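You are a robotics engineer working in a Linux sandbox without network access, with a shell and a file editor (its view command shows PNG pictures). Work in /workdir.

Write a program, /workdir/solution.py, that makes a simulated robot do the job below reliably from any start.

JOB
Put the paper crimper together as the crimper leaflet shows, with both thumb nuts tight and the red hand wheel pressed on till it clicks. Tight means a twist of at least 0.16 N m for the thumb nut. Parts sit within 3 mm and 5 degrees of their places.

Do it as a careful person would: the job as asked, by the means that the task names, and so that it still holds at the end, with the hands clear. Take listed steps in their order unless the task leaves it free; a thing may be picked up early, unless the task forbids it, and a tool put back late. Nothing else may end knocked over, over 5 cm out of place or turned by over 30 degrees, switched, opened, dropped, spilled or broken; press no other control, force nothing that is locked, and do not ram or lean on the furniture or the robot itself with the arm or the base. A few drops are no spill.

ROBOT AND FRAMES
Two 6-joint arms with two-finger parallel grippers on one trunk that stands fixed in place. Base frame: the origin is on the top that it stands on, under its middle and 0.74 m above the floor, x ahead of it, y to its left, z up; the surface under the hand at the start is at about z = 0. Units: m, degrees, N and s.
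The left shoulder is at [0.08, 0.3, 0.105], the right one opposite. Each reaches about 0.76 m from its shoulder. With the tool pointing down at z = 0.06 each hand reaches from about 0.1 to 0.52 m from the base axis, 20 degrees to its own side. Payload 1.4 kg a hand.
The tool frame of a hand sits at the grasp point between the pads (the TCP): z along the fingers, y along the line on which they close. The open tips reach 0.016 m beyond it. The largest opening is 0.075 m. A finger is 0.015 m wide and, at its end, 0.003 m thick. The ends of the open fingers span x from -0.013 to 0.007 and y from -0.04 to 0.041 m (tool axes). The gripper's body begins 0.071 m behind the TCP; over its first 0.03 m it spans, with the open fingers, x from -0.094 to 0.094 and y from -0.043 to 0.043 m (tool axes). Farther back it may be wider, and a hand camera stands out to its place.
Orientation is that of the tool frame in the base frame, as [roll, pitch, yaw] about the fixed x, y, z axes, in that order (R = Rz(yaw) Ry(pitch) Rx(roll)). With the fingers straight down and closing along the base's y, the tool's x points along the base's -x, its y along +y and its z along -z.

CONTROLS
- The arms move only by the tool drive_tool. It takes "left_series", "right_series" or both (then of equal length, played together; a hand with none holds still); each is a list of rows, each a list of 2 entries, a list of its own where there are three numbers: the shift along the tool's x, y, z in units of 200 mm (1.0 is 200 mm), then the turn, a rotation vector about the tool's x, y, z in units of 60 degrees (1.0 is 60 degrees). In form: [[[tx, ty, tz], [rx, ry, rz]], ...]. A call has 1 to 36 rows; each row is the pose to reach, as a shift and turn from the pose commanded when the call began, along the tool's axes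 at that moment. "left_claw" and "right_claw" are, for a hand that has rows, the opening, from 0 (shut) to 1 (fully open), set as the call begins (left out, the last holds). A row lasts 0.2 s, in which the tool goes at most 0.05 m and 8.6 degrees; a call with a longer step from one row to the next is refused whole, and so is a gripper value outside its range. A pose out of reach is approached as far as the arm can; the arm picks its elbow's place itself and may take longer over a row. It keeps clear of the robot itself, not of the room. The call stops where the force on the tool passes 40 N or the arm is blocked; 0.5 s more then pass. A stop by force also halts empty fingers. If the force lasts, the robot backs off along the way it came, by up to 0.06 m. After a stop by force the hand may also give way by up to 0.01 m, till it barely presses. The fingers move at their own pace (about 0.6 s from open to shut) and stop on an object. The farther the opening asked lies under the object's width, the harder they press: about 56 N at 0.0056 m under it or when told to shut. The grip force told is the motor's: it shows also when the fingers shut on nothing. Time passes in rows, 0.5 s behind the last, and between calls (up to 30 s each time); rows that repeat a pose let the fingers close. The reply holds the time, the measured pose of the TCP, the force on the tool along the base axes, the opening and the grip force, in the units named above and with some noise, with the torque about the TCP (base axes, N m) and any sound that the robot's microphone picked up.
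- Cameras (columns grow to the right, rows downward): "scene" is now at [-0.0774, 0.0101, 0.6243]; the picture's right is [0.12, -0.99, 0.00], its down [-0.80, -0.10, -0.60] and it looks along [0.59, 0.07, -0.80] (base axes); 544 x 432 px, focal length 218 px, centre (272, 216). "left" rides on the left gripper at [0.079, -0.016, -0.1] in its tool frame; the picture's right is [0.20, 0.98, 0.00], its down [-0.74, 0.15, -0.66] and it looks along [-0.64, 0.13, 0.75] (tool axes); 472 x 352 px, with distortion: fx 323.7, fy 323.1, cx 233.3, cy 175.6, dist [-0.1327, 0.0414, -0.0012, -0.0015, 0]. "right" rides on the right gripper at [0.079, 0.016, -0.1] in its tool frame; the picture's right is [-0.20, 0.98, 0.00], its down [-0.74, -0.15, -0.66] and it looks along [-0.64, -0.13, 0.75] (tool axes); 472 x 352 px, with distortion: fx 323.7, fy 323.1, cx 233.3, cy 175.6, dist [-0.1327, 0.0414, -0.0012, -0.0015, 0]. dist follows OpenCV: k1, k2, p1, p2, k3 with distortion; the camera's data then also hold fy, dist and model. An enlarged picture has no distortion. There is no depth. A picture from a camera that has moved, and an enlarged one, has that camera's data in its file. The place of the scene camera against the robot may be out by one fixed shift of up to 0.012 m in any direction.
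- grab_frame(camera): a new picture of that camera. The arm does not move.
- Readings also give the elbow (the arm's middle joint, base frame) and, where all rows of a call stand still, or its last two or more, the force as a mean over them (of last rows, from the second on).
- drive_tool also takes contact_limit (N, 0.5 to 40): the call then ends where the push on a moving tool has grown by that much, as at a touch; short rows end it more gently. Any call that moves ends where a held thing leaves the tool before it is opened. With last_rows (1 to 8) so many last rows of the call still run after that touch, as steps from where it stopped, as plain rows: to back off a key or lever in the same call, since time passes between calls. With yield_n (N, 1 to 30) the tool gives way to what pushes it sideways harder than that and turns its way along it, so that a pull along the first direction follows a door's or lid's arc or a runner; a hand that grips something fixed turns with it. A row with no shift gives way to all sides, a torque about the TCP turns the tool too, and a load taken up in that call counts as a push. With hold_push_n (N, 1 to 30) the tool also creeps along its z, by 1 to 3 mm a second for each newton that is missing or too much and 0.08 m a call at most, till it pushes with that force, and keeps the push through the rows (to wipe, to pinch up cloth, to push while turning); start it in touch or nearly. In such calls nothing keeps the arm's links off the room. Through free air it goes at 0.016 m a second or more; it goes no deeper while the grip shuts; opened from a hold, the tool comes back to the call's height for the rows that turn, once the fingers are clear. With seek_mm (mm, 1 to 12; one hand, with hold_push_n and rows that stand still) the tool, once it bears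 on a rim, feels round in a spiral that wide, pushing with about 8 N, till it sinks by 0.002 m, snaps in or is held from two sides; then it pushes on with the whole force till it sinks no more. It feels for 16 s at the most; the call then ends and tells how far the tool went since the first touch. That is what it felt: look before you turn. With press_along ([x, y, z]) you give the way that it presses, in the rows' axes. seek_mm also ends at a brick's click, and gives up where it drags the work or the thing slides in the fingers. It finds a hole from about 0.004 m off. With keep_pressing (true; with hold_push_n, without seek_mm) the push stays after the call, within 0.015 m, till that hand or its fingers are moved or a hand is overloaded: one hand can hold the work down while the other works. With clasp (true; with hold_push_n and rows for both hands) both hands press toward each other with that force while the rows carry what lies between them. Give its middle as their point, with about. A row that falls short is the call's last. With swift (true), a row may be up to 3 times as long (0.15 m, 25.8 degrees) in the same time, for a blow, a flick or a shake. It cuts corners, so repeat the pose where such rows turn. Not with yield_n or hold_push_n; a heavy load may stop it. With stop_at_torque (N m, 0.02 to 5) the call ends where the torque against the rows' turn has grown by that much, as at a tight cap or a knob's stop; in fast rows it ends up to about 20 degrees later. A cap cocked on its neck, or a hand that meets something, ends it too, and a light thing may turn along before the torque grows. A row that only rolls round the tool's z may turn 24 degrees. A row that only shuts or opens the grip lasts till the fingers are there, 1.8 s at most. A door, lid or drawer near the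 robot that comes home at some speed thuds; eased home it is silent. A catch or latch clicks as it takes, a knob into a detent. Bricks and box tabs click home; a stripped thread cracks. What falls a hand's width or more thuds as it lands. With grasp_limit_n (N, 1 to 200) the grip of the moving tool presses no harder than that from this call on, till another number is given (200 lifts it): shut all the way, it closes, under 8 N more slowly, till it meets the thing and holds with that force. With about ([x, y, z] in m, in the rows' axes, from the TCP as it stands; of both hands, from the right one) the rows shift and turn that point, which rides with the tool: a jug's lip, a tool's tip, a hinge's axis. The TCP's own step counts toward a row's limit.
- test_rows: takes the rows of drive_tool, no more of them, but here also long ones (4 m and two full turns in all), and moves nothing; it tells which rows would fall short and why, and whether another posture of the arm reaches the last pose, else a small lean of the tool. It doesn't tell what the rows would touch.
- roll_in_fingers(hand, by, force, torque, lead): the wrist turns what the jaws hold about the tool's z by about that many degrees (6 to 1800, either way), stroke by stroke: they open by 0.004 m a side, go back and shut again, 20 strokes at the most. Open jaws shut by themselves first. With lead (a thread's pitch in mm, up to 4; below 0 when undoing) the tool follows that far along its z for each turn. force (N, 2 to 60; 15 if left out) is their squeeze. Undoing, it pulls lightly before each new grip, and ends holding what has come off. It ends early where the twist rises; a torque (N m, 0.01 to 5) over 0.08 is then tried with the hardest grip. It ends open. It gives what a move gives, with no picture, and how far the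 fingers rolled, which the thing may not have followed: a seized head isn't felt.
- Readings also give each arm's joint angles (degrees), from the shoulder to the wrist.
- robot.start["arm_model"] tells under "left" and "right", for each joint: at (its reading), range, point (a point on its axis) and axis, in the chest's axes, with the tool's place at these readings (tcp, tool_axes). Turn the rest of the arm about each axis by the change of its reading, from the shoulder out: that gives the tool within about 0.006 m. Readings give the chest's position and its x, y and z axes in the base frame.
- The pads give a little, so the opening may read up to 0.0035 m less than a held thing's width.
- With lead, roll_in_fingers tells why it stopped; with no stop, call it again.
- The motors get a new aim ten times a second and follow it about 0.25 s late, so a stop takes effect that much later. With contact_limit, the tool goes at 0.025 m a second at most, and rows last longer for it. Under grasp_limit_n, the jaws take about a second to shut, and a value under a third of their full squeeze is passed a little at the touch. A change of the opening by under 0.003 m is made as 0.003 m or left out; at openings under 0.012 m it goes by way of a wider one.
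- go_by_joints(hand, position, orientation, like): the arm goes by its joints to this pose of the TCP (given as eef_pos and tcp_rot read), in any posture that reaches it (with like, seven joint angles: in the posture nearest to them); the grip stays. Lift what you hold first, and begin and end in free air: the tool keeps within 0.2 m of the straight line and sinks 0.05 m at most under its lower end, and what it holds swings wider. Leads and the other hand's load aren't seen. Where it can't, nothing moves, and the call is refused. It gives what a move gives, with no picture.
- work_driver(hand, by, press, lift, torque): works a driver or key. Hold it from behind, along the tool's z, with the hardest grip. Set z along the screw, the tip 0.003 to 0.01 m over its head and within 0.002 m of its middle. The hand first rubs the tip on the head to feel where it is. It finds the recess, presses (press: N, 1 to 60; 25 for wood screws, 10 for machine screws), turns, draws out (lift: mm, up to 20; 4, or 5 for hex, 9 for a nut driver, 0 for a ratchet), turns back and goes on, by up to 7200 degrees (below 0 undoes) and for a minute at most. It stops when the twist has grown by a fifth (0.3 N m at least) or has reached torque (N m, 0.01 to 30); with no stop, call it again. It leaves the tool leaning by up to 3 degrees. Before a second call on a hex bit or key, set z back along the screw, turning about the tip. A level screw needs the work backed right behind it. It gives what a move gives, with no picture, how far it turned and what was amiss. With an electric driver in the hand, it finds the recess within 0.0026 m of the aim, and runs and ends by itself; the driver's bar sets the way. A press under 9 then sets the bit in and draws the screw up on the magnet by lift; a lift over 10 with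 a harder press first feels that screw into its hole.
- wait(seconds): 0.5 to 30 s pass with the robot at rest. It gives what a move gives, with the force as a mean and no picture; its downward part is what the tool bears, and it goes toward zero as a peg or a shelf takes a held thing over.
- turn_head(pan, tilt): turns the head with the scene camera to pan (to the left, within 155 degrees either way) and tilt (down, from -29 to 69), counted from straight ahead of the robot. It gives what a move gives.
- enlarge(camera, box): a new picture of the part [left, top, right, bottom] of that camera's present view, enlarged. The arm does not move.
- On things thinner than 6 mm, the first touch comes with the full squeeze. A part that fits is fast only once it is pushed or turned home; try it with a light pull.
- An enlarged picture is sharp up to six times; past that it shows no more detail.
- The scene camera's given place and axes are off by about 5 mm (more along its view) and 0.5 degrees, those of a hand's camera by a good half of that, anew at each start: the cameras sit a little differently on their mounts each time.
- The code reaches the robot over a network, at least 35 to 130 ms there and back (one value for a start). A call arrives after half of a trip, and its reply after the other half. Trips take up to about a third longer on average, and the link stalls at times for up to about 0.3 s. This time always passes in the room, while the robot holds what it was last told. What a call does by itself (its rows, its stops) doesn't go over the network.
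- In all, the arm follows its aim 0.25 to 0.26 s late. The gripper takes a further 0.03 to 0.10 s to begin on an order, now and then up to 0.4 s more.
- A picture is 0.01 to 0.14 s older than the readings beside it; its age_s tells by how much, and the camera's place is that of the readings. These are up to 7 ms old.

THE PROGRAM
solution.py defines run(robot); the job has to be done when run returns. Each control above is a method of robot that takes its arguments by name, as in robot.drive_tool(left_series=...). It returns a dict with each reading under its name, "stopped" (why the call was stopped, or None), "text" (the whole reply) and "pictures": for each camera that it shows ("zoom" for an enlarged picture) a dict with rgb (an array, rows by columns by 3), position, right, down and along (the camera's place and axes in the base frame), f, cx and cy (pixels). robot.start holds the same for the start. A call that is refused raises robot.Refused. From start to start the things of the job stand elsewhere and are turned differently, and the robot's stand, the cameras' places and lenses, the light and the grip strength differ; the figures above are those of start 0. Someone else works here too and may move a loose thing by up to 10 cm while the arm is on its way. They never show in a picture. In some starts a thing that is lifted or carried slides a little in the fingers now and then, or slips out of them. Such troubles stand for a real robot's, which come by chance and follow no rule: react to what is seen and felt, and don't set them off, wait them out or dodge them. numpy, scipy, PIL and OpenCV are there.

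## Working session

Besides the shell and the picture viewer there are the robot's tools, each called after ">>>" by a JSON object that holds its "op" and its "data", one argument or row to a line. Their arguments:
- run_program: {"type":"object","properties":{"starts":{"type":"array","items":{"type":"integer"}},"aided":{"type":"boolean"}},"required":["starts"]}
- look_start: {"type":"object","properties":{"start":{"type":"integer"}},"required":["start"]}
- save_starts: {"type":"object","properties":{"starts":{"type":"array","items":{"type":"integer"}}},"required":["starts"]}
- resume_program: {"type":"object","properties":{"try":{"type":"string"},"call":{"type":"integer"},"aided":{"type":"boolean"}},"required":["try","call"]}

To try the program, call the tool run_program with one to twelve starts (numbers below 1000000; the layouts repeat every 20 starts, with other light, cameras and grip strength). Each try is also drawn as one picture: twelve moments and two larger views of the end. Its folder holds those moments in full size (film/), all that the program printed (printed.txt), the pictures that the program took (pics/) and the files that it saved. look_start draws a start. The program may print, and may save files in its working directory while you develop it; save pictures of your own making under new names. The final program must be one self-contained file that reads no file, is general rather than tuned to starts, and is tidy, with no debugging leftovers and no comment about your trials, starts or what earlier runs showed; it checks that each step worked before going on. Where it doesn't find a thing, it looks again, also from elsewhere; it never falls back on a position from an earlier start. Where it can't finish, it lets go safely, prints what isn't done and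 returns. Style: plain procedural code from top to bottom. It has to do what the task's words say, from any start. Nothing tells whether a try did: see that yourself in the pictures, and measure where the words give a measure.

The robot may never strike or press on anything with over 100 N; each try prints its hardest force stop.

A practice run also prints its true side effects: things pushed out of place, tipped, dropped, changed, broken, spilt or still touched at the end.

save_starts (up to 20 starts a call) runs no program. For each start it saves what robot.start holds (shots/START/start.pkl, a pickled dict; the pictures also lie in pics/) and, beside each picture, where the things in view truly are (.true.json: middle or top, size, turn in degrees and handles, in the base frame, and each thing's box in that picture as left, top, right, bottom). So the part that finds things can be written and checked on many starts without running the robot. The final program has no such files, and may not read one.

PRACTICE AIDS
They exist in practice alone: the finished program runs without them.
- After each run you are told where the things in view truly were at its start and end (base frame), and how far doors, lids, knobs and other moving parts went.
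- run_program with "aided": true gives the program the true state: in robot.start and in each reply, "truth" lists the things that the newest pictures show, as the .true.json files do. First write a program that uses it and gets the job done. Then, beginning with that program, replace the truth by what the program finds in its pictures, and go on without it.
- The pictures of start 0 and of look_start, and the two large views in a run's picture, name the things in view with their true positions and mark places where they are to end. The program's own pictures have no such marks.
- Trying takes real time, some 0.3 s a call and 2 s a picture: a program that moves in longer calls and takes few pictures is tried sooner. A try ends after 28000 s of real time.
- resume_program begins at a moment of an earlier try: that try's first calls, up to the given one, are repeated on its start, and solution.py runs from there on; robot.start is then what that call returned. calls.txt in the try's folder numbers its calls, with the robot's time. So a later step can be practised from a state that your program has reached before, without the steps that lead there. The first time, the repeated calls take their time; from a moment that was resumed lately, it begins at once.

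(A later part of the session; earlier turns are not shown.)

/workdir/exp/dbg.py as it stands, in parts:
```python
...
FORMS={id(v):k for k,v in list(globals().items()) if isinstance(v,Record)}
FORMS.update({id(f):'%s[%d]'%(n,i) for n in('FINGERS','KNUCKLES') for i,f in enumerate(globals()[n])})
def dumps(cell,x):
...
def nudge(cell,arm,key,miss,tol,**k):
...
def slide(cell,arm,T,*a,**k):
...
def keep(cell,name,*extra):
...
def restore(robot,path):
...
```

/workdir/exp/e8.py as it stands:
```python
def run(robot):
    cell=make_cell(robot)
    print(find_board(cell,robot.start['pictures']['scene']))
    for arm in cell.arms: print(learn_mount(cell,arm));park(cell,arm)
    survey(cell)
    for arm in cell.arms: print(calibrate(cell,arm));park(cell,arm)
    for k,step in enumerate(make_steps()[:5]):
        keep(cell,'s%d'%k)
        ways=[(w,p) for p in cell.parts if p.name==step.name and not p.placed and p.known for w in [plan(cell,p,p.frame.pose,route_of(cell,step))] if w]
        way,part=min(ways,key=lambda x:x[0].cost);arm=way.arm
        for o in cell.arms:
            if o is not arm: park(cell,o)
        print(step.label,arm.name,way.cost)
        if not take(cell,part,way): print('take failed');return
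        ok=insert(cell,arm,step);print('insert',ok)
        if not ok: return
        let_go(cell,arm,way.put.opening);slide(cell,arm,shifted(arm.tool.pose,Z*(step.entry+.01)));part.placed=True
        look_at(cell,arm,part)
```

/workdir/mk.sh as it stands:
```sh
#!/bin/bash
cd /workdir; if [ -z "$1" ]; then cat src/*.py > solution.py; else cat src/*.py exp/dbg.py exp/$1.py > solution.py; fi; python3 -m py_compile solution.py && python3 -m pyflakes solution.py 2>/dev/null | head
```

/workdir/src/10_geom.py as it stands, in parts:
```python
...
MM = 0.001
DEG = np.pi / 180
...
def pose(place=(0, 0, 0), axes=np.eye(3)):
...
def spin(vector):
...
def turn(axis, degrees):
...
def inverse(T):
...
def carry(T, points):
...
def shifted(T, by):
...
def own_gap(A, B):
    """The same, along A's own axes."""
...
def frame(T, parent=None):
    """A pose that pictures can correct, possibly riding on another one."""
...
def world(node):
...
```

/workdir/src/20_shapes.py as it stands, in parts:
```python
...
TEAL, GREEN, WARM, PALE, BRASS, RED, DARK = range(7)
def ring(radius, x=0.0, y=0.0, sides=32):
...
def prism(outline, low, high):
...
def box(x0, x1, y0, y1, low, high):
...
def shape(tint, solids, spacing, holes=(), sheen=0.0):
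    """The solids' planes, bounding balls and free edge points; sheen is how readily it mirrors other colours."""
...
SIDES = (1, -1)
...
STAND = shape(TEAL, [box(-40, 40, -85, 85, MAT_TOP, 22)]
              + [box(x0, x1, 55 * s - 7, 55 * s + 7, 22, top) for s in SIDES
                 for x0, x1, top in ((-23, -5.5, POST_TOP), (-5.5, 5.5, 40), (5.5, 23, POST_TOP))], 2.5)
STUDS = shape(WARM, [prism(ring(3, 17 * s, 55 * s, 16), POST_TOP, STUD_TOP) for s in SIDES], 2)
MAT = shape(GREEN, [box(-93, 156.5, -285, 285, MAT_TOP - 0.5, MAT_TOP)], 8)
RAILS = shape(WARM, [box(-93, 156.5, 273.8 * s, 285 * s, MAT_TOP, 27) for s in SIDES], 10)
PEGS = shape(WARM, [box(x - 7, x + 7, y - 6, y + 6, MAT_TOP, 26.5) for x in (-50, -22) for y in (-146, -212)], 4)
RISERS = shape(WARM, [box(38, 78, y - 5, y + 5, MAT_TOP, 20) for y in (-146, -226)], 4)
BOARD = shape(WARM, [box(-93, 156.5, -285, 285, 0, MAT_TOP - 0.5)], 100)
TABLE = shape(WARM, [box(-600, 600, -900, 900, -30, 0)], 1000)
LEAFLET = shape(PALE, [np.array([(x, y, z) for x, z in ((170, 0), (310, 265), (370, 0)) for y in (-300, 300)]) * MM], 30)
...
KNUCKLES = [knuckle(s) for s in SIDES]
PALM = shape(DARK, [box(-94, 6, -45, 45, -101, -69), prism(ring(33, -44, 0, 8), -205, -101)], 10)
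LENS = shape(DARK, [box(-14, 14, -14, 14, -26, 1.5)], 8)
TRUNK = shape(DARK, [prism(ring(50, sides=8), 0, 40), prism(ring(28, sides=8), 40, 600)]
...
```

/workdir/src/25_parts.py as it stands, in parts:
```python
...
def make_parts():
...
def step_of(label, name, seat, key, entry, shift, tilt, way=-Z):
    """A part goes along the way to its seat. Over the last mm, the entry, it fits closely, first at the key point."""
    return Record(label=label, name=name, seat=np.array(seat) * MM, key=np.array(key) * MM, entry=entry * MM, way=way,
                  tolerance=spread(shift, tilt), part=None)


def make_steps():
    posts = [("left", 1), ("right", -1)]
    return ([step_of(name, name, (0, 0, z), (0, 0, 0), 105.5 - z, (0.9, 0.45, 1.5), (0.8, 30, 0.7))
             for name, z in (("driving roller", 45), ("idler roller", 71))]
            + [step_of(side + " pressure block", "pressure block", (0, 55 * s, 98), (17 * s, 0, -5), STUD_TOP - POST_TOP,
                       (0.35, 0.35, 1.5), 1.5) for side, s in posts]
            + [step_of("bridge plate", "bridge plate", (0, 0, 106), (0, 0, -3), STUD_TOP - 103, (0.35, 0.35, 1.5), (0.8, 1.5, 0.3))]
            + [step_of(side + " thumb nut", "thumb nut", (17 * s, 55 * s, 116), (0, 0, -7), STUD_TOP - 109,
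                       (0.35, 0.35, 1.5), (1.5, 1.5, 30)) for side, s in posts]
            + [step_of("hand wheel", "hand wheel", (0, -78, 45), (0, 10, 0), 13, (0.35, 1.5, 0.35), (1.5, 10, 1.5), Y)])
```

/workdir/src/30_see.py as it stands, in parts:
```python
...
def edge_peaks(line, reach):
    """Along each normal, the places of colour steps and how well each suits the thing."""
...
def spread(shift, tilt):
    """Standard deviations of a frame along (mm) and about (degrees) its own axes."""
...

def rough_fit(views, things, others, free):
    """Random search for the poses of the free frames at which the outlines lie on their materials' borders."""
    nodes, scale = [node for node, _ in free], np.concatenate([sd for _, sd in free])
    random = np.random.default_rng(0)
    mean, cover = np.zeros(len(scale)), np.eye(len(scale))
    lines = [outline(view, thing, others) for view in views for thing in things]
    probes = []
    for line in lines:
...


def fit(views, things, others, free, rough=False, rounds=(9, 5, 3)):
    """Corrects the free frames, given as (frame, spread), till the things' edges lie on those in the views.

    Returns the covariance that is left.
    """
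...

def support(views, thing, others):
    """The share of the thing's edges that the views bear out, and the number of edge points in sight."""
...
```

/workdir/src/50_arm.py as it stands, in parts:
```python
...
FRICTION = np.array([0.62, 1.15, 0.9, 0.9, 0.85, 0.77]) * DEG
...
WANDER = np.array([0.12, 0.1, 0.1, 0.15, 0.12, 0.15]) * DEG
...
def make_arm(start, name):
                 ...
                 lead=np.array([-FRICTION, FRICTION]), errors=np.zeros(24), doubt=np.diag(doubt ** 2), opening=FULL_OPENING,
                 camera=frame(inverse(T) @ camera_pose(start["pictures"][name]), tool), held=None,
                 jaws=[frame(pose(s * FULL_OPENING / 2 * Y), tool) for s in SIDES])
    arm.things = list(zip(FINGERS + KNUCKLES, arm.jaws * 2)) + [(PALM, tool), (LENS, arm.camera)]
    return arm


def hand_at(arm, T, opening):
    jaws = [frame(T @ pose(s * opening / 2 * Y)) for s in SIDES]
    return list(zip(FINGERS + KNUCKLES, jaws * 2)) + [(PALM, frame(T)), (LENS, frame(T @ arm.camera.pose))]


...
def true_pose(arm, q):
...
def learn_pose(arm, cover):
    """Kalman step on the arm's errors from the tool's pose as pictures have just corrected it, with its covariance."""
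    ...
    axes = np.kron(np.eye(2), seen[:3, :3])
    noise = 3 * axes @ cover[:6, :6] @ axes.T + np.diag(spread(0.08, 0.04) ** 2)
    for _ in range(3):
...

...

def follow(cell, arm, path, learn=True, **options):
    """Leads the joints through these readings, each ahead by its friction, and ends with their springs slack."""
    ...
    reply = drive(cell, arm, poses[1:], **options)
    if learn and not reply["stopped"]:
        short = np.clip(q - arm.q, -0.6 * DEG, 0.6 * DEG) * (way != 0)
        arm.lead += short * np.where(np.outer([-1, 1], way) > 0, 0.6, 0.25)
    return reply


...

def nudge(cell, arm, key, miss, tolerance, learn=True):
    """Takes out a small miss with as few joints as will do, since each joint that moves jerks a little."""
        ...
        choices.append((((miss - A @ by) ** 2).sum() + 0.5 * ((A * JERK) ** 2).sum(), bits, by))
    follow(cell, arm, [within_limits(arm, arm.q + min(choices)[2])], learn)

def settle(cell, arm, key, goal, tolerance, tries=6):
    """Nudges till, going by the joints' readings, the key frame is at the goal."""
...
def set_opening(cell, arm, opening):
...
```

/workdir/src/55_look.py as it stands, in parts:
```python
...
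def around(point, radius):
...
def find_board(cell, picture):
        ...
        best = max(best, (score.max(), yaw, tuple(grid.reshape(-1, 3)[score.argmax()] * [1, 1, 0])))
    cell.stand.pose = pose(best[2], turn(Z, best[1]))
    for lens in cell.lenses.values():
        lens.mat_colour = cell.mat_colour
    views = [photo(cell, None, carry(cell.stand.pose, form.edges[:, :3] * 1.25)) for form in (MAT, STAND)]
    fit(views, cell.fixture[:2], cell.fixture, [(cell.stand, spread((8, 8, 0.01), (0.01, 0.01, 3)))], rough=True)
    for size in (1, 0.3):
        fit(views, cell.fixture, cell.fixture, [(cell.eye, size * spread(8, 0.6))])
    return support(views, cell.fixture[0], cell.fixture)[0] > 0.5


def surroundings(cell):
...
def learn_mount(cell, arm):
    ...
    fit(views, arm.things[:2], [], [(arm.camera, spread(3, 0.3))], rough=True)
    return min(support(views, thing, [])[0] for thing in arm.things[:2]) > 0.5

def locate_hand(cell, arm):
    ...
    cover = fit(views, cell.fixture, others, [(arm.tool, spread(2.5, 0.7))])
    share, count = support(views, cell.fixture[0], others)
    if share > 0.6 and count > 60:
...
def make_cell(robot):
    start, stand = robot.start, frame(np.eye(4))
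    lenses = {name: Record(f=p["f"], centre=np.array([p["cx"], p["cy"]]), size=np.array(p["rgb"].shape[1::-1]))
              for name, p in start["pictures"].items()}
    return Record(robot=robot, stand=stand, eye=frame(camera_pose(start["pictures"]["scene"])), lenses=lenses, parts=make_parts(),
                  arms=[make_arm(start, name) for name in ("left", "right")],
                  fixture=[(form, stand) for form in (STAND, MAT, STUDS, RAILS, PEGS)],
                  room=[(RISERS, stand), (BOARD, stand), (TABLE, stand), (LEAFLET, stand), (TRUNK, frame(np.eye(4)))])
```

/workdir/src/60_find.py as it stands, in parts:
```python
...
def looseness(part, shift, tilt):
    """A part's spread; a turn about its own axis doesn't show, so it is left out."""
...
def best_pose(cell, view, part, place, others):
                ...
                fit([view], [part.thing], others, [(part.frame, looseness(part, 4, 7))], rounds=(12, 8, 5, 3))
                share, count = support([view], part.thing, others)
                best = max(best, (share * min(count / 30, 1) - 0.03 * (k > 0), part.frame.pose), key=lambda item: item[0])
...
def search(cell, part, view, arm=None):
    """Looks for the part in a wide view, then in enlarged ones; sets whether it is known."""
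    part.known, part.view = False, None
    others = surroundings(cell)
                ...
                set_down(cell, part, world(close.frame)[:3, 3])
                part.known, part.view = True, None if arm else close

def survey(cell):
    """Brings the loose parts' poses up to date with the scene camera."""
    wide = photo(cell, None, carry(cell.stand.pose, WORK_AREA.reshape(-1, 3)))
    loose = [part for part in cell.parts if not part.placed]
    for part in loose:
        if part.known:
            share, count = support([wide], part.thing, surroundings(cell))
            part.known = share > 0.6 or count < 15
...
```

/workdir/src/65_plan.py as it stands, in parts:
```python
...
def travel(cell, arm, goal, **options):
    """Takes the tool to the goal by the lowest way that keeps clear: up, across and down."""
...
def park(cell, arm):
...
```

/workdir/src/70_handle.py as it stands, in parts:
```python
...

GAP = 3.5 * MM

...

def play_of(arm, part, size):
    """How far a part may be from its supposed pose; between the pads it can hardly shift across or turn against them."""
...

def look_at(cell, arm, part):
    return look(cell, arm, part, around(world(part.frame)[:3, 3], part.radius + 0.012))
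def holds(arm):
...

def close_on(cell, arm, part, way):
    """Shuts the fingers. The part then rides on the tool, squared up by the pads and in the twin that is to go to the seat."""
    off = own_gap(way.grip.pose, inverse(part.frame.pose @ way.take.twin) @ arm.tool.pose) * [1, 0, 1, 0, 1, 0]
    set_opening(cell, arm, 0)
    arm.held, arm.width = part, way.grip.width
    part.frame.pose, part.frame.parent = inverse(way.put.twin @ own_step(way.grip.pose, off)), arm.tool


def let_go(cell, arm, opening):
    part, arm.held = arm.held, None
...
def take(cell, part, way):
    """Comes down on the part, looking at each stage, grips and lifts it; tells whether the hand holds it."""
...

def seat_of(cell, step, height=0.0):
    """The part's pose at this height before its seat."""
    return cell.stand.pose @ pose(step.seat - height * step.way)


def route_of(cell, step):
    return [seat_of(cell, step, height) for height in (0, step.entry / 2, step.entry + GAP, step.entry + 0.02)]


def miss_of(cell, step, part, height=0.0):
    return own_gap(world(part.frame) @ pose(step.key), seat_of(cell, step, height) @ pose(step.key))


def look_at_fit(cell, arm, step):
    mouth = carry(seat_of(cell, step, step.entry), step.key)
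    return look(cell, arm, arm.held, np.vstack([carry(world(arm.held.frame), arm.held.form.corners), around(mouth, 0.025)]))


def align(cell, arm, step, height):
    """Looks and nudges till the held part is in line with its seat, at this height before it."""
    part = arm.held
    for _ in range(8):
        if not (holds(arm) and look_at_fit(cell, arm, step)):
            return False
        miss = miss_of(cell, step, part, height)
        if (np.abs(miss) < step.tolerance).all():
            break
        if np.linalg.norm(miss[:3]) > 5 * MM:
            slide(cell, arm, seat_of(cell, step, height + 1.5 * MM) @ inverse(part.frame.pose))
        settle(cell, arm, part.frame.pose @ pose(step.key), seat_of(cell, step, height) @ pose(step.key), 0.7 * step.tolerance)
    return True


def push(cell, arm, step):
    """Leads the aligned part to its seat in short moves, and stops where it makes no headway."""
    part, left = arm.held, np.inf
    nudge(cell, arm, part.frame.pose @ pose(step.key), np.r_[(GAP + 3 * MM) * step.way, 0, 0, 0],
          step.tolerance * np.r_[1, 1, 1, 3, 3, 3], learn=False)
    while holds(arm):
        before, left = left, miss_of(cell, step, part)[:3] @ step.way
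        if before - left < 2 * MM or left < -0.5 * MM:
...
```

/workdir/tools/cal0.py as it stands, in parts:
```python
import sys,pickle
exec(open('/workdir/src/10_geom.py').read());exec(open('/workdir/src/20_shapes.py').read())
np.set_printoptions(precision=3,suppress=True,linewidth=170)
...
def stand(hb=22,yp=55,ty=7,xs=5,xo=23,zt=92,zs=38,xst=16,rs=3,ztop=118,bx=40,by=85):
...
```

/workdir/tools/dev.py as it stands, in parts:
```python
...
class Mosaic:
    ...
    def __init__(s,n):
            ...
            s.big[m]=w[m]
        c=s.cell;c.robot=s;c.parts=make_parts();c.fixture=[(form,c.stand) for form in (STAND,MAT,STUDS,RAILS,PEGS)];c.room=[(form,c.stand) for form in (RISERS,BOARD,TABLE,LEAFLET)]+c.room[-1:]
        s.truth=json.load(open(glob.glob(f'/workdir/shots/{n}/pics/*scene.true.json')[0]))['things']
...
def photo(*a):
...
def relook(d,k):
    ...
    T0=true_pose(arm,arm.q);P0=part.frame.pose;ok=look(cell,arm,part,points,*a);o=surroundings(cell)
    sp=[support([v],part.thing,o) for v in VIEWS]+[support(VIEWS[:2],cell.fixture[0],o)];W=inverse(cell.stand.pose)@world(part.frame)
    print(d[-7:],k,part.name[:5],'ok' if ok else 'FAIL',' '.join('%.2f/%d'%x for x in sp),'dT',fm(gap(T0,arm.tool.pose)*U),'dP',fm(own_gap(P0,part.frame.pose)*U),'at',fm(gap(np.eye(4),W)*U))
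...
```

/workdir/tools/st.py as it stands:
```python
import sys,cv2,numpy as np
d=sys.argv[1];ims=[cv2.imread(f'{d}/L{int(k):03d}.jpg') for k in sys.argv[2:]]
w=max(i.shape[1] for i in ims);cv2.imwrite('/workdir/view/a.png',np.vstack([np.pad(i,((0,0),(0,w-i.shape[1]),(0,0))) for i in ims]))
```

```bash
cd /workdir
python3 - <<'E'
import re
def sub(f,*pairs):
    s=open('src/'+f).read()
    for a,b in pairs:
        assert a in s,(f,a)
        s=s.replace(a,b)
    open('src/'+f,'w').write(s)
sub('20_shapes.py',("PALM = shape(DARK, [box(-94, 6, -45, 45, -101, -69), prism(ring(33, -44, 0, 8), -205, -101)], 10)\n",
'''PALMS = {s: shape(DARK, [box(-94, 6, -45, 45, -101, -69), prism(ring(33, -44, 0, 8), -205, -101),
                         prism([(-15, -3 * s - 8), (-15, -3 * s + 8), (66, -16 * s - 8), (66, -16 * s + 8)], -117, -103)], 10)
         for s in SIDES}
'''))
sub('50_arm.py',("[(PALM, tool)","[(PALMS[arm.side], tool)"),("[(PALM, frame(T))","[(PALMS[arm.side], frame(T))"),
("        arm.lead += short * np.where(np.outer([-1, 1], way) > 0, 0.6, 0.25)\n","        arm.lead += short * np.where(np.outer([-1, 1], way) > 0, 0.6, 0.25)\n        arm.lead = np.clip(arm.lead, np.array([-FRICTION, FRICTION]) - DEG, np.array([-FRICTION, FRICTION]) + DEG)\n"),
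("def follow(cell, arm, path, learn=True, **options):","def follow(cell, arm, path, **options):"),
('    if learn and not reply["stopped"]:','    if not (arm.touching or reply["stopped"]):'),
("tolerance, learn=True):","tolerance):"),("[2])], learn)","[2])])"),
("held=None,","held=None, touching=False,"),
("    noise = 3 * axes","    arm.doubt[18:, 18:] += arm.touching * np.diag(4 * WANDER) ** 2\n    noise = 3 * axes"))
sub('25_parts.py',('(("driving roller", 45), ("idler roller", 71))','(("driving roller", 45.6), ("idler roller", 72.6))'),("(0, -78, 45)","(0, -78, 45.6)"),
("(0.9, 0.45, 1.5), (0.8, 30, 0.7)","(0.9, 0.45, 2), (0.9, 30, 0.8)"),("(0.35, 0.35, 1.5), 1.5)","(0.35, 0.35, 2), (2, 1.5, 1.5))"),("(0.35, 0.35, 1.5)","(0.35, 0.35, 2)"),("(0.35, 1.5, 0.35)","(0.35, 2, 0.35)"),
("part=None)","part=None, twin=np.eye(4))"))
sub('55_look.py',("cell.stand.pose = pose(best[2], turn(Z, best[1]))","cell.board.pose = pose(best[2], turn(Z, best[1]))"),
("carry(cell.stand.pose, form.edges[:, :3] * 1.25)","carry(cell.board.pose, form.edges[:, :3] * 1.25)"),
("[(cell.stand, spread((8, 8, 0.01), (0.01, 0.01, 3)))]","[(cell.board, sliding(8, 3))]"),
("    return support(views, cell.fixture[0], cell.fixture)[0] > 0.5\n","    cell.stand.pose, cell.stand.parent = cell.board.pose, None\n    return support(views, cell.fixture[:1], cell.fixture)[0] > 0.5\n"),
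("support(views, thing, [])","support(views, [thing], [])"),("support(views, cell.fixture[0], others)","support(views, cell.fixture[:1], others)"),
("start, stand = robot.start, frame(np.eye(4))\n","start, board = robot.start, frame(np.eye(4))\n    stand = frame(np.eye(4), board)\n"),
("return Record(robot=robot, stand=stand, eye","return Record(robot=robot, board=board, stand=stand, eye"),
("lenses=lenses, parts=make_parts(),\n                  arms","lenses=lenses,\n                  parts=make_parts(), arms"),
("[(form, stand) for form in (STAND, MAT, STUDS, RAILS, PEGS)]","[(STAND, stand), (MAT, board), (STUDS, stand), (RAILS, board), (PEGS, board)]"),
("[(RISERS, stand), (BOARD, stand), (TABLE, stand), (LEAFLET, stand), ","[(RISERS, board), (BOARD, board), (TABLE, board), (LEAFLET, board), "))
s=open('src/30_see.py').read();s=s[:s.index('def support')]+'''def support(views, things, others):
    """The share of the things' edges that the views bear out, and the number of edge points in sight."""
    found = []
    for line in (outline(view, thing, others) for view in views for thing in things):
        if len(line.uv):
            slack = 1.2 + 0.5 * MM * line.view.f / line.points[:, 2:]
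            places, worth = edge_peaks(line, 5)
            found += list(np.minimum((worth * (np.abs(places) < slack)).max(1) / 0.35, 1))
    return (np.mean(found) if found else 0.0), len(found)
'''
s=s.replace("def rough_fit",'''def sliding(shift, yaw):
    """The spread of a thing that stays flat on the table."""
    return spread((shift, shift, 0.01), (0.01, 0.01, yaw))


def rough_fit''')
open('src/30_see.py','w').write(s)
sub('60_find.py',("cell.stand.pose","cell.board.pose"),("support([view], part.thing,","support([view], [part.thing],"),("support([wide], part.thing,","support([wide], [part.thing],"),
('''    loose = [part for''','''    close = photo(cell, None, carry(cell.stand.pose, STAND.corners * 1.2))
    fit([wide, close], cell.fixture, surroundings(cell), [(cell.board, sliding(1, 0.3)), (cell.stand, sliding(2, 1.5))])
    loose = [part for'''),
("part.known, part.view = False, None","part.known = False"),("part.known, part.view = True, None if arm else close","part.known = True"))
s=open('src/70_handle.py').read()
a=s.index('def play_of');b=s.index('def look_at(')
s=s[:a]+'''def squared(T):
    """A part's pose in the tool once the pads have centred it and turned it flat against them."""
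    axis = T[:3, np.abs(T[1, :3]).argmax()]
    return pose(T[:3, 3] * [1, 0, 1], spin(np.cross(axis * np.sign(axis[1]), Y)) @ T[:3, :3])


def play_of(arm, part, size):
    """How far a part may be from its supposed pose; between the pads it can hardly shift across or turn against them."""
    if arm.held is not part:
        return looseness(part, 1.5 * size, 2 * size)
    across = part.frame.pose[1, :3] ** 2
    return looseness(part, size * (1.5 - 1.1 * across), size * (0.5 + 2.5 * across))


def look(cell, arm, part, points):
    """Fits the hand and the part to pictures from the hand's and the scene camera; tells whether they bear it out."""
    views, others = [photo(cell, arm), photo(cell, arm, points), photo(cell, None, points)], surroundings(cell)
    held = arm.held is part
    nodes, before = (arm.tool, part.frame, cell.stand), (true_pose(arm, arm.q), part.frame.pose, cell.stand.pose)
    for size in (1, 2.5):
        arm.tool.pose, part.frame.pose, cell.stand.pose = before[0], squared(before[1]) if held else before[1], before[2]
        hand, own = (arm.tool, size * spread(2.5, 0.7)), (part.frame, play_of(arm, part, size))
        if size > 1:
            fit(views[:1], cell.fixture + [part.thing] * (not held), others, [hand], rough=True)
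            fit(views[::2], [part.thing], others, [own], rough=True)
        free, things = [hand, own, (cell.stand, sliding(0.3, 0.2))], cell.fixture + [part.thing]
        cover = fit(views, things, others, free, rounds=(14, 9, 5, 3), coarse=views[::2])
        (share, count), (fixed_share, fixed_count) = (support(views[:2], group, others) for group in ([part.thing], cell.fixture))
        if share > 0.65 and count > 30 and (fixed_share > 0.5 or fixed_count < 80):
            learn_pose(arm, cover)
            if not held:
                part.frame.pose = true_pose(arm, arm.q) @ inverse(arm.tool.pose) @ part.frame.pose
                arm.tool.pose = true_pose(arm, arm.q)
            return True
    for node, T in zip(nodes, before):
        node.pose = T
    return False


'''+s[b:]
a=s.index('def close_on');b=s.index('def let_go')
s=s[:a]+'''def close_on(cell, arm, part, way):
    """Shuts the fingers; the part then rides on the tool."""
    set_opening(cell, arm, 0)
    arm.held, arm.width = part, way.grip.width
    part.frame.pose, part.frame.parent = squared(inverse(arm.tool.pose) @ part.frame.pose @ way.take.twin), arm.tool


'''+s[b:]
s=s[:s.index('def seat_of')]+'''def seat_of(cell, step, height=0.0):
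    """The part's pose at this height before its seat."""
    return cell.stand.pose @ pose(step.seat - height * step.way) @ step.twin


def route_of(cell, step):
    return [seat_of(cell, step, height) for height in (0, step.entry / 2, step.entry + GAP, step.entry + 0.02)]


def key_of(step):
    return pose(step.key @ step.twin[:3, :3])


def miss_of(cell, step, part, height=0.0):
    return own_gap(world(part.frame) @ key_of(step), seat_of(cell, step, height) @ key_of(step))


def height_of(cell, step, part):
    return miss_of(cell, step, part)[:3] @ step.way


def look_at_fit(cell, arm, step):
    mouth = (seat_of(cell, step, step.entry) @ key_of(step))[:3, 3]
    return look(cell, arm, arm.held, np.vstack([carry(world(arm.held.frame), arm.held.form.corners), around(mouth, 0.025)]))


def align(cell, arm, step, height):
    """Looks and nudges till the held part is in line with its seat, at this height before it."""
    part, arm.touching = arm.held, height < step.entry
    for _ in range(3 if arm.touching else 8):
        if not (holds(arm) and look_at_fit(cell, arm, step)):
            return False
        miss = miss_of(cell, step, part, height)
        if (np.abs(miss) < step.tolerance).all():
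            break
        if np.linalg.norm(miss[:3]) > 6 * MM:
            slide(cell, arm, seat_of(cell, step, height + 1.5 * MM) @ inverse(part.frame.pose))
        settle(cell, arm, part.frame.pose @ key_of(step), seat_of(cell, step, height) @ key_of(step), 0.75 * step.tolerance,
               2 if arm.touching else 6)
    return True


def push(cell, arm, step):
    """Leads the aligned part to its seat in short moves, and stops where it makes no headway."""
    part, left, arm.touching = arm.held, np.inf, True
    nudge(cell, arm, part.frame.pose @ key_of(step), np.r_[(GAP + 3 * MM) * step.way, 0, 0, 0], step.tolerance * np.r_[1, 1, 1, 3, 3, 3])
    while holds(arm):
        before, left = left, height_of(cell, step, part)
        if before - left < 2 * MM or left < -0.5 * MM:
            break
        slide(cell, arm, seat_of(cell, step, max(left - 0.01, -2.5 * MM)) @ inverse(part.frame.pose), 0.004)


def insert(cell, arm, step):
    """Puts the held part in its seat; where it catches, backs off a little, aligns it anew and pushes again."""
    part, height = arm.held, step.entry + GAP
    if not travel(cell, arm, seat_of(cell, step, height + 0.012) @ inverse(part.frame.pose)):
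        return False
    for _ in range(6):
        if not align(cell, arm, step, height):
            return False
        push(cell, arm, step)
        if not holds(arm):
            return False
        look_at_fit(cell, arm, step)
        if height_of(cell, step, part) < 2 * MM:
            return True
        height = min(height_of(cell, step, part), step.entry) + GAP
        slide(cell, arm, shifted(arm.tool.pose, -GAP * cell.stand.pose[:3, :3] @ step.way))
    return False
'''
s=s.replace("GAP = 3.5 * MM","GAP = 4 * MM")
open('src/70_handle.py','w').write(s)
sub('30_see.py',("rounds=(9, 5, 3)):","rounds=(9, 5, 3), coarse=None):"),("    Returns the covariance that is left.","    The first round uses the coarse views alone, if any are named. Returns the covariance that is left."),
("""        lines = [outline(view, thing, others) for view in views for thing in things]
        lines = [line for""","""        used = coarse if coarse and reach == rounds[0] else views
        lines = [outline(view, thing, others) for view in used for thing in things]
        lines = [line for"""))
for f in ('exp/dbg.py','tools/dev.py'):
    s=open(f).read().replace("support([v],part.thing,o)","support([v],[part.thing],o)").replace("cell.fixture[0],o)","cell.fixture,o)")
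    s=s.replace("for n in('FINGERS','KNUCKLES') for i,f in enumerate(globals()[n])})","for n in('FINGERS','KNUCKLES') for i,f in enumerate(globals()[n])});FORMS.update({id(f):'PALMS[%d]'%k for k,f in PALMS.items()})")
    s=s.replace("c.fixture=[(form,c.stand) for form in (STAND,MAT,STUDS,RAILS,PEGS)]","c.board=frame(c.stand.pose);c.fixture=[(form,c.stand) for form in (STAND,MAT,STUDS,RAILS,PEGS)]\n        for a in c.arms: a.touching=False\n        pass")
    open(f,'w').write(s)
s=open('exp/e8.py').read().replace("ok=insert(","step.twin=way.put.twin;ok=insert(").replace("part.placed=True\n","part.placed=True;arm.touching=False\n").replace("        look_at(cell,arm,part)\n","        look_at(cell,arm,part);part.frame.pose=inverse(cell.stand.pose)@seat_of(cell,step);part.frame.parent=cell.stand\n    for arm in cell.arms: park(cell,arm)\n    survey(cell);keep(cell,'s5')\n")
open('exp/e8.py','w').write(s)
E
./mk.sh e8
```

```text
(no output)
```

>>> {"op": "run_program", "data": {
  "starts": [18,16,12]
}}

```text
start 18: the program ran to its end; ended at 395 s after 303 calls; force stops 0; side effects: none; picture: runs/013_start18/film.png
truly, at the start (base frame, m): driving roller middle [0.265, 0.24, 0.024], turned 12.0 degrees; idler roller middle [0.327, 0.246, 0.024], turned -4.0 degrees; pressure block middle [0.269, -0.096, 0.024], turned -90.0 degrees; pressure block middle [0.269, -0.162, 0.024], turned -90.0 degrees; bridge plate middle [0.363, -0.136, 0.023], turned -90.0 degrees; thumb nut middle [0.442, -0.015, 0.017], turned 46.0 degrees; thumb nut middle [0.382, -0.013, 0.017], turned -51.0 degrees; hand wheel middle [0.404, 0.236, 0.03], turned -180.0 degrees; crimper stand middle [0.305, 0.05, 0.064], turned -90.0 degrees; crimper project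 board middle [0.337, 0.05, 0.014], turned -90.0 degrees; crimper leaflet middle [0.577, 0.05, 0.133], turned -90.0 degrees; red twine spool middle [0.677, -0.48, 0.04], turned 90.0 degrees; green twine spool middle [0.637, -0.56, 0.04], turned 90.0 degrees; purple scrapbook album middle [0.617, 0.625, 0.048], turned -95.0 degrees; grey scrapbook album middle [0.617, 0.625, 0.016], turned -87.0 degrees
truly, at the end (base frame, m): driving roller middle [0.305, 0.04, 0.046], turned 180.0 degrees; idler roller middle [0.305, 0.049, 0.073], turned 0.0 degrees; pressure block middle [0.305, 0.106, 0.091], turned -90.0 degrees; pressure block middle [0.305, -0.006, 0.091], turned -90.0 degrees; bridge plate middle [0.306, 0.05, 0.107], turned -90.0 degrees; thumb nut middle [0.442, -0.015, 0.017], turned 46.0 degrees; thumb nut middle [0.382, -0.013, 0.017], turned -51.0 degrees; hand wheel middle [0.404, 0.236, 0.03], turned -180.0 degrees; crimper stand middle [0.305, 0.05, 0.064], turned -90.0 degrees; green twine spool middle [0.637, -0.56, 0.04], turned 90.0 degrees; purple scrapbook album middle [0.617, 0.625, 0.048], turned -95.0 degrees; crimper project board middle [0.337, 0.05, 0.014], turned -90.0 degrees; grey scrapbook album middle [0.617, 0.625, 0.016], turned -87.0 degrees; red twine spool middle [0.677, -0.48, 0.04], turned 90.0 degrees
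 0.8 0.3 -0.8 0.1] got [-0.5 0.4 0.1 0.2 0.1 0.1] dq [-0.0 -0.1 0.2 -0.2 -0.2 -0.0]
   n [-0.1 -0.3 0.8 0.1 -0.9 0.1] got [-0.0 -0.0 0.2 -0.0 0.0 0.0] dq [-0.0 0.0 -0.1 0.1 -0.0 -0.0]
 L41 c271 bridg ok sup 0.96/182 0.97/185 0.93/220 0.85/154 dT [-0.4 0.3 -0.1 -0.1 0.1 -0.0] dP [-0.0 -0.0 0.0 -0.0 -0.0 0.0] at [-0.3 0.5 124.0 -0.2 0.9 -0.1]
   n [0.3 -0.4 0.8 0.1 -0.9 0.0] got [0.0 0.0 0.0 -0.0 0.0 0.0] dq [-0.0 0.0 -0.0 0.0 -0.0 -0.0]
   n [0.3 -0.5 0.8 0.1 -0.9 0.0] got [0.1 -0.0 0.0 -0.0 0.0 -0.0] dq [0.1 0.0 -0.1 0.0 0.1 0.0]
   n [0.2 -0.4 0.7 0.1 -1.0 0.0] got [1.1 -0.7 0.1 -0.2 -0.3 -0.1] dq [0.0 0.1 -0.1 0.1 0.5 0.0]
   n [-0.9 0.2 0.7 0.4 -0.6 0.1] got [0.1 0.0 0.1 0.0 -0.0 -0.0] dq [-0.0 0.0 -0.0 0.0 -0.2 -0.0]
   n [-1.0 0.2 0.6 0.4 -0.6 0.1] got [-0.7 0.5 0.2 0.2 0.2 0.1] dq [-0.1 0.0 -0.1 0.0 -0.4 0.0]
   n [-0.2 -0.3 0.5 0.2 -0.9 0.1] got [0.0 0.0 0.2 0.1 -0.1 0.0] dq [-0.0 -0.1 0.2 -0.2 0.0 0.0]
 L42 c280 bridg ok sup 0.96/182 0.97/185 0.93/220 0.73/187 dT [-0.0 0.1 0.1 -0.1 -0.0 -0.0] dP [-0.0 0.0 -0.0 0.0 -0.0 0.0] at [0.3 0.4 124.5 -0.2 0.8 -0.1]
   n [-0.4 -0.4 0.3 0.1 -0.8 0.1] got [0.2 0.0 0.1 -0.0 0.0 -0.0] dq [-0.0 0.1 -0.1 0.1 -0.0 -0.0]
   n [-0.6 -0.4 0.2 0.1 -0.8 0.1] got [0.1 -0.0 0.0 -0.0 0.0 -0.0] dq [-0.0 0.0 -0.0 0.0 -0.0 -0.0]
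   n [-0.7 -0.4 0.2 0.1 -0.8 0.1] got [0.1 0.0 0.1 0.0 -0.0 -0.0] dq [0.1 -0.0 -0.0 0.0 0.0 0.1]
   n [-0.7 -0.4 0.1 0.1 -0.8 0.1] got [-0.7 -1.0 -0.1 -0.1 0.1 -0.0] dq [0.1 -0.2 0.2 0.0 -0.0 0.0]
   n [-0.1 0.5 0.2 0.2 -0.8 0.1] got [-0.1 0.1 0.2 -0.0 0.1 0.0] dq [0.0 0.1 -0.2 0.1 -0.1 0.0]
   n [0.0 0.4 -0.0 0.2 -0.9 0.1] got [-0.0 0.1 0.1 0.1 -0.0 0.2] dq [-0.0 -0.1 0.1 -0.1 -0.1 -0.3]
 L43 c289 bridg ok sup 0.96/182 0.97/185 0.93/219 0.81/166 dT [0.0 0.3 0.1 -0.1 -0.1 0.1] dP [0.0 -0.0 0.0 0.0 0.0 0.0] at [-0.0 0.0 124.9 -0.2 0.8 0.2]
   n [-0.0 -0.0 -7.0 0.0 0.0 0.0] got [0.2 0.2 -4.0 -0.5 0.4 -0.1] dq [0.0 0.6 -0.1 0.1 0.0 0.3]
   s [-0.3 -0.2 -10.0] short [-0.3 0.2 1.7 -0.1 -0.7 0.2] F [4 5 2] w 49.2
   s [-0.3 0.2 -5.6] short [-0.1 -0.0 -3.7 -0.3 -0.1 0.1] F [2 2 0] w 49.2
 L44 c295 bridg ok sup 1.00/153 1.00/159 0.93/212 0.85/326 dT [0.1 -0.1 -0.1 -0.1 -0.1 0.0] dP [0.0 0.1 -0.1 0.1 -0.0 -0.0] at [0.3 0.1 107.0 0.4 -0.0 -0.0]
insert True
   s [0.0 0.0 24.7] short [-0.1 -0.5 -3.7 -0.7 0.5 -0.0] F [-3 -3 -3] w 66.3
 L45 c300 bridg ok sup 0.99/146 0.99/146 0.97/246 0.79/280 dT [-0.0 0.0 0.1 -0.0 -0.0 -0.0] dP [-0.2 -0.1 0.0 -0.3 -0.2 -0.0] at [0.0 0.0 107.1 0.0 -0.2 -0.1]
== kept s5 at call 303

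start 16: the program ran to its end; ended at 446 s after 337 calls; force stops 0; side effects: none; picture: runs/013_start16/film.png
truly, at the start (base frame, m): driving roller middle [0.265, 0.19, 0.024], turned 11.0 degrees; idler roller middle [0.327, 0.196, 0.024], turned -5.0 degrees; pressure block middle [0.224, -0.02, 0.023], turned -38.0 degrees; pressure block middle [0.31, -0.221, 0.022], turned 46.0 degrees; bridge plate middle [0.363, -0.186, 0.023], turned -90.0 degrees; thumb nut middle [0.453, -0.162, 0.017], turned 83.0 degrees; thumb nut middle [0.439, -0.041, 0.017], turned 131.0 degrees; hand wheel middle [0.404, 0.186, 0.03], turned -180.0 degrees; crimper stand middle [0.305, 0.0, 0.064], turned -90.0 degrees; crimper project board middle [0.337, 0.0, 0.014], turned -90.0 degrees; crimper leaflet middle [0.59, -0.031, 0.133], turned -86.0 degrees; purple scrapbook album middle [0.617, 0.575, 0.048], turned -95.0 degrees; grey scrapbook album middle [0.617, 0.575, 0.016], turned -87.0 degrees; red twine spool middle [0.677, -0.53, 0.04], turned 90.0 degrees; green twine spool middle [0.637, -0.61, 0.04], turned 90.0 degrees
truly, at the end (base frame, m): driving roller middle [0.305, -0.011, 0.046], turned 180.0 degrees; idler roller middle [0.305, -0.001, 0.073], turned 0.0 degrees; pressure block middle [0.305, 0.054, 0.091], turned 90.0 degrees; pressure block middle [0.305, -0.056, 0.091], turned 90.0 degrees; bridge plate middle [0.304, -0.001, 0.107], turned -90.0 degrees; thumb nut middle [0.453, -0.162, 0.017], turned 83.0 degrees; thumb nut middle [0.439, -0.041, 0.017], turned 131.0 degrees; hand wheel middle [0.404, 0.186, 0.03], turned -180.0 degrees; purple scrapbook album middle [0.617, 0.575, 0.048], turned -95.0 degrees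; grey scrapbook album middle [0.617, 0.575, 0.016], turned -87.0 degrees; crimper stand middle [0.305, 0.0, 0.064], turned -90.0 degrees; green twine spool middle [0.637, -0.61, 0.04], turned 90.0 degrees; crimper project board middle [0.337, 0.0, 0.014], turned -90.0 degrees; red twine spool middle [0.677, -0.53, 0.04], turned 90.0 degrees
 0.0] dq [-0.0 0.0 -0.0 0.0 -0.1 -0.0]
   n [0.1 0.3 0.1 0.8 0.1 -0.1] got [-0.1 -0.1 0.0 -0.0 0.0 0.0] dq [0.0 0.1 -0.1 0.1 0.1 0.0]
   n [0.2 0.4 0.1 0.8 0.0 -0.1] got [-0.0 -0.0 -0.1 -0.0 0.0 -0.0] dq [-0.0 -0.0 0.0 -0.0 -0.0 -0.0]
   n [0.2 0.4 0.2 0.8 0.0 -0.1] got [0.0 0.0 0.0 0.0 -0.0 -0.0] dq [0.0 0.0 -0.0 -0.0 0.0 0.0]
 L44 c308 bridg ok sup 0.99/223 0.99/227 0.91/231 0.65/198 dT [-0.3 0.1 0.4 -0.1 -0.1 0.0] dP [0.0 -0.0 0.0 0.0 -0.0 -0.0] at [-0.4 -0.3 124.8 -0.9 -0.1 0.1]
   n [0.3 0.3 0.0 0.8 0.1 -0.1] got [0.2 -0.0 -0.0 0.0 -0.1 0.2] dq [0.0 -0.0 0.0 -0.0 0.0 -0.3]
   n [0.1 0.3 0.0 0.8 0.2 -0.3] got [-0.1 -0.1 0.0 0.0 -0.0 0.0] dq [-0.0 -0.0 0.1 -0.0 0.0 0.1]
   n [0.2 0.4 0.0 0.8 0.2 -0.3] got [1.6 2.2 0.4 0.5 -0.3 -0.4] dq [0.0 0.0 -0.0 -0.6 -0.0 0.5]
   n [-1.4 -1.8 -0.4 0.3 0.5 0.0] got [-0.4 -0.5 0.0 -0.1 0.1 -0.0] dq [-0.0 -0.0 -0.0 0.1 0.0 0.0]
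   n [-1.0 -1.4 -0.4 0.4 0.4 0.1] got [-0.8 -0.9 -0.2 -0.2 0.1 0.0] dq [-0.0 -0.0 0.1 0.2 -0.1 -0.1]
   n [-0.3 -0.5 -0.2 0.6 0.2 0.1] got [-0.9 -1.0 -0.3 -0.3 0.2 0.0] dq [0.0 0.0 -0.0 0.3 0.1 0.0]
 L45 c317 bridg ok sup 0.99/223 0.99/227 0.91/232 0.68/198 dT [-0.2 0.2 -0.0 -0.0 -0.0 -0.1] dP [0.0 0.0 -0.0 0.0 -0.0 -0.0] at [-0.8 -0.3 124.6 -0.9 -0.0 -0.2]
   n [0.7 0.4 0.2 0.8 0.0 0.1] got [0.2 0.0 0.1 0.0 -0.1 0.1] dq [0.0 0.0 -0.0 0.0 -0.0 -0.3]
   n [0.5 0.3 0.1 0.8 0.1 -0.0] got [1.4 1.6 0.3 0.4 -0.3 0.0] dq [-0.0 -0.0 0.0 -0.5 -0.0 0.1]
   n [-0.9 -1.3 -0.2 0.4 0.4 -0.0] got [-1.6 -1.9 -0.4 -0.4 0.4 -0.0] dq [-0.0 -0.0 0.0 0.5 -0.0 -0.1]
   n [0.7 0.6 0.2 0.9 0.0 -0.0] got [-0.0 -0.0 -0.0 -0.0 0.0 -0.0] dq [-0.0 -0.0 0.0 0.0 -0.0 -0.0]
   n [0.8 0.7 0.2 0.9 0.0 -0.0] got [0.8 1.0 0.4 0.2 -0.2 -0.0] dq [0.1 0.0 -0.1 -0.2 0.0 0.1]
   n [-0.1 -0.3 -0.2 0.7 0.2 -0.0] got [0.0 0.0 0.0 0.0 -0.0 -0.0] dq [0.0 0.0 -0.0 -0.0 0.0 0.0]
   n [-0.0 -0.0 -7.0 0.0 0.0 0.0] got [0.1 -0.0 -7.3 -0.8 0.7 -0.0] dq [-0.2 1.0 0.2 -0.1 -0.0 -0.0]
   s [-0.3 -0.6 -10.1] short [2.6 0.1 -0.6 -0.2 -0.1 -0.2] F [1 2 0] w 49.3
   s [2.6 0.1 -4.6] short [2.5 0.1 -3.6 -0.2 -0.2 -0.2] F [3 2 3] w 49.3
 L46 c329 bridg ok sup 0.99/203 0.99/206 0.89/223 0.67/363 dT [1.5 -1.0 -0.2 0.1 -0.0 0.1] dP [0.0 0.2 -0.1 0.0 -0.2 0.0] at [-1.0 -0.9 106.8 0.3 -0.0 0.4]
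insert True
   s [0.0 0.0 24.7] short [-0.1 0.4 -1.4 -0.3 0.2 0.0] F [-2 -1 -2] w 66.3
 L47 c334 bridg ok sup 1.00/164 1.00/164 0.97/256 0.72/354 dT [-0.5 -0.2 0.0 -0.0 0.1 -0.1] dP [-0.3 0.1 0.3 -0.3 -0.2 -0.1] at [-1.3 -0.8 107.1 -0.0 -0.3 0.1]
== kept s5 at call 337

start 12: the program ran to its end; ended at 368 s after 294 calls; force stops 0; side effects: pc block0 is still touched; picture: runs/013_start12/film.png
truly, at the start (base frame, m): driving roller middle [0.265, 0.19, 0.024], turned 10.0 degrees; idler roller middle [0.327, 0.196, 0.024], turned -8.0 degrees; pressure block middle [0.192, -0.113, 0.007], turned -172.0 degrees; pressure block middle [0.18, 0.037, 0.007], turned -176.0 degrees; bridge plate middle [0.363, -0.186, 0.023], turned -90.0 degrees; thumb nut middle [0.445, -0.035, 0.017], turned -111.0 degrees; hand wheel middle [0.404, 0.186, 0.03], turned -180.0 degrees; crimper stand middle [0.305, 0.0, 0.064], turned -90.0 degrees; crimper project board middle [0.337, 0.0, 0.014], turned -90.0 degrees; crimper leaflet middle [0.58, 0.012, 0.133], turned -90.0 degrees; purple scrapbook album middle [0.617, 0.575, 0.048], turned -95.0 degrees; grey scrapbook album middle [0.617, 0.575, 0.016], turned -87.0 degrees; red twine spool middle [0.677, -0.53, 0.04], turned 90.0 degrees; green twine spool middle [0.637, -0.61, 0.04], turned 90.0 degrees
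truly, at the end (base frame, m): driving roller middle [0.305, -0.011, 0.046], turned 0.0 degrees; idler roller middle [0.305, -0.001, 0.073], turned 0.0 degrees; pressure block middle [0.305, 0.054, 0.093], turned 91.0 degrees; pressure block middle [0.18, 0.037, 0.007], turned -176.0 degrees; bridge plate middle [0.363, -0.186, 0.023], turned -90.0 degrees; thumb nut middle [0.381, -0.059, 0.017], turned 176.0 degrees; hand wheel middle [0.404, 0.186, 0.03], turned -180.0 degrees; crimper stand middle [0.305, 0.0, 0.064], turned -90.0 degrees; crimper project board middle [0.337, 0.0, 0.014], turned -90.0 degrees; crimper leaflet middle [0.58, 0.012, 0.133], turned -90.0 degrees; purple scrapbook album middle [0.617, 0.575, 0.048], turned -95.0 degrees; grey scrapbook album middle [0.617, 0.575, 0.016], turned -87.0 degrees
5 -0.1 0.5 -0.6] dq [0.1 0.0 0.0 -0.1 0.2 0.7]
   n [3.7 -0.6 -0.0 -1.5 0.2 0.2] got [0.1 -0.0 -0.1 -0.0 -0.0 -0.0] dq [-0.1 0.0 0.0 -0.0 0.0 0.0]
 L36 c262 press ok sup 0.83/64 0.85/66 0.60/119 0.64/140 dT [-1.6 -1.3 1.5 0.7 0.3 0.9] dP [-0.2 0.0 -0.0 -0.0 0.0 -0.1] at [-5.6 54.3 108.3 2.1 0.1 0.5]
   n [5.3 -0.8 -1.3 -1.9 0.1 -0.3] got [0.0 -0.1 -0.2 -0.0 -0.0 -0.0] dq [0.0 -0.0 0.1 -0.1 0.0 0.0]
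   n [5.3 -0.7 -1.1 -1.9 0.1 -0.2] got [0.6 -0.3 -0.2 -0.1 -0.1 -0.2] dq [0.0 -0.0 0.1 -0.1 0.1 0.1]
   n [-0.0 -0.0 -7.0 0.0 0.0 0.0] got [0.7 -0.1 -1.1 -0.1 0.0 -0.2] dq [0.0 0.1 0.0 -0.1 -0.2 0.1]
   s [4.1 0.1 -9.6] short [3.3 -0.6 -8.7 -0.7 -0.6 -0.1] F [-4 -4 4] w 45.2
 L37 c269 press FAIL sup 0.90/74 0.92/76 0.54/112 0.41/147 dT [0.0 0.0 0.0 0.0 0.0 0.0] dP [0.0 0.0 0.0 0.0 0.0 0.0] at [-3.5 55.7 105.5 0.7 0.6 0.1]
   s [0.0 0.0 4.0] short [0.6 0.3 3.3 0.1 -0.2 -0.0] F [0 -0 -1] w 45.2
 L38 c273 press ok sup 0.79/109 0.78/117 0.25/110 0.56/265 dT [-1.9 -16.3 -4.1 -5.4 -1.8 -0.4] dP [1.3 4.1 0.4 0.2 1.1 -0.1] at [-4.2 42.1 101.1 -4.6 -0.1 -0.5]
   s [3.8 10.9 8.5] short [0.6 1.3 2.1 -0.2 -1.3 0.6] F [-2 -3 1] w 45.2
   n [0.7 1.5 0.9 -0.2 -1.3 0.6] got [0.7 -0.4 -0.1 0.0 0.1 -0.1] dq [-0.1 0.0 0.0 0.2 -0.0 -0.6]
   n [-0.0 1.9 1.0 -0.2 -1.4 0.7] got [0.1 -0.0 0.0 0.1 -0.1 0.3] dq [-0.1 0.0 0.0 0.1 -0.2 -0.8]
 L39 c279 press ok sup 0.85/98 0.85/109 0.56/122 0.54/193 dT [0.2 2.9 -1.5 -1.0 -0.3 -0.3] dP [-0.5 -1.4 -0.2 -0.2 -0.5 0.5] at [0.1 54.5 106.8 -0.9 0.5 -0.3]
   n [0.1 1.1 2.5 0.5 -0.7 0.2] got [-0.1 1.1 1.5 0.4 -0.8 1.1] dq [-0.0 -0.0 -0.1 0.4 -0.4 -1.7]
 L40 c283 press ok sup 0.78/159 0.85/158 0.55/114 0.61/192 dT [-0.3 0.8 -0.4 -0.7 0.5 0.4] dP [-0.2 -1.3 0.1 0.5 0.2 -0.0] at [-0.9 54.1 107.7 -0.3 0.6 1.2]
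   n [0.9 0.7 1.7 -0.0 -0.4 -1.1] got [0.1 0.1 -0.2 0.0 -0.0 0.0] dq [0.0 0.0 0.0 -0.0 0.0 0.0]
   n [0.8 0.6 1.9 -0.0 -0.4 -1.1] got [0.1 0.0 0.1 0.0 0.0 -0.0] dq [0.1 -0.0 0.0 -0.0 0.0 0.1]
   n [-0.0 -0.0 -7.0 0.0 0.0 0.0] got [-0.4 0.1 -1.0 0.0 0.1 0.1] dq [-0.0 0.1 0.1 -0.1 -0.1 -0.0]
   s [0.7 0.9 -10.1] short [-1.3 -1.9 -9.2 -1.9 0.0 -0.5] F [1 -2 6] w 45.2
 L41 c290 press FAIL sup 0.32/159 0.36/171 0.22/117 0.59/178 dT [0.0 0.0 0.0 0.0 0.0 0.0] dP [0.0 0.0 0.0 0.0 0.0 0.0] at [1.1 57.2 106.1 1.9 0.0 0.5]
   s [0.0 0.0 4.0] short [0.2 0.2 3.4 -0.0 -0.1 -0.0] F [-1 -1 -1] w 45.2
 L42 c294 press FAIL sup 0.38/159 0.45/167 0.21/118 0.63/174 dT [0.0 0.0 0.0 0.0 0.0 0.0] dP [0.0 0.0 0.0 0.0 0.0 0.0] at [1.0 56.9 106.7 1.9 0.1 0.5]
insert False
```

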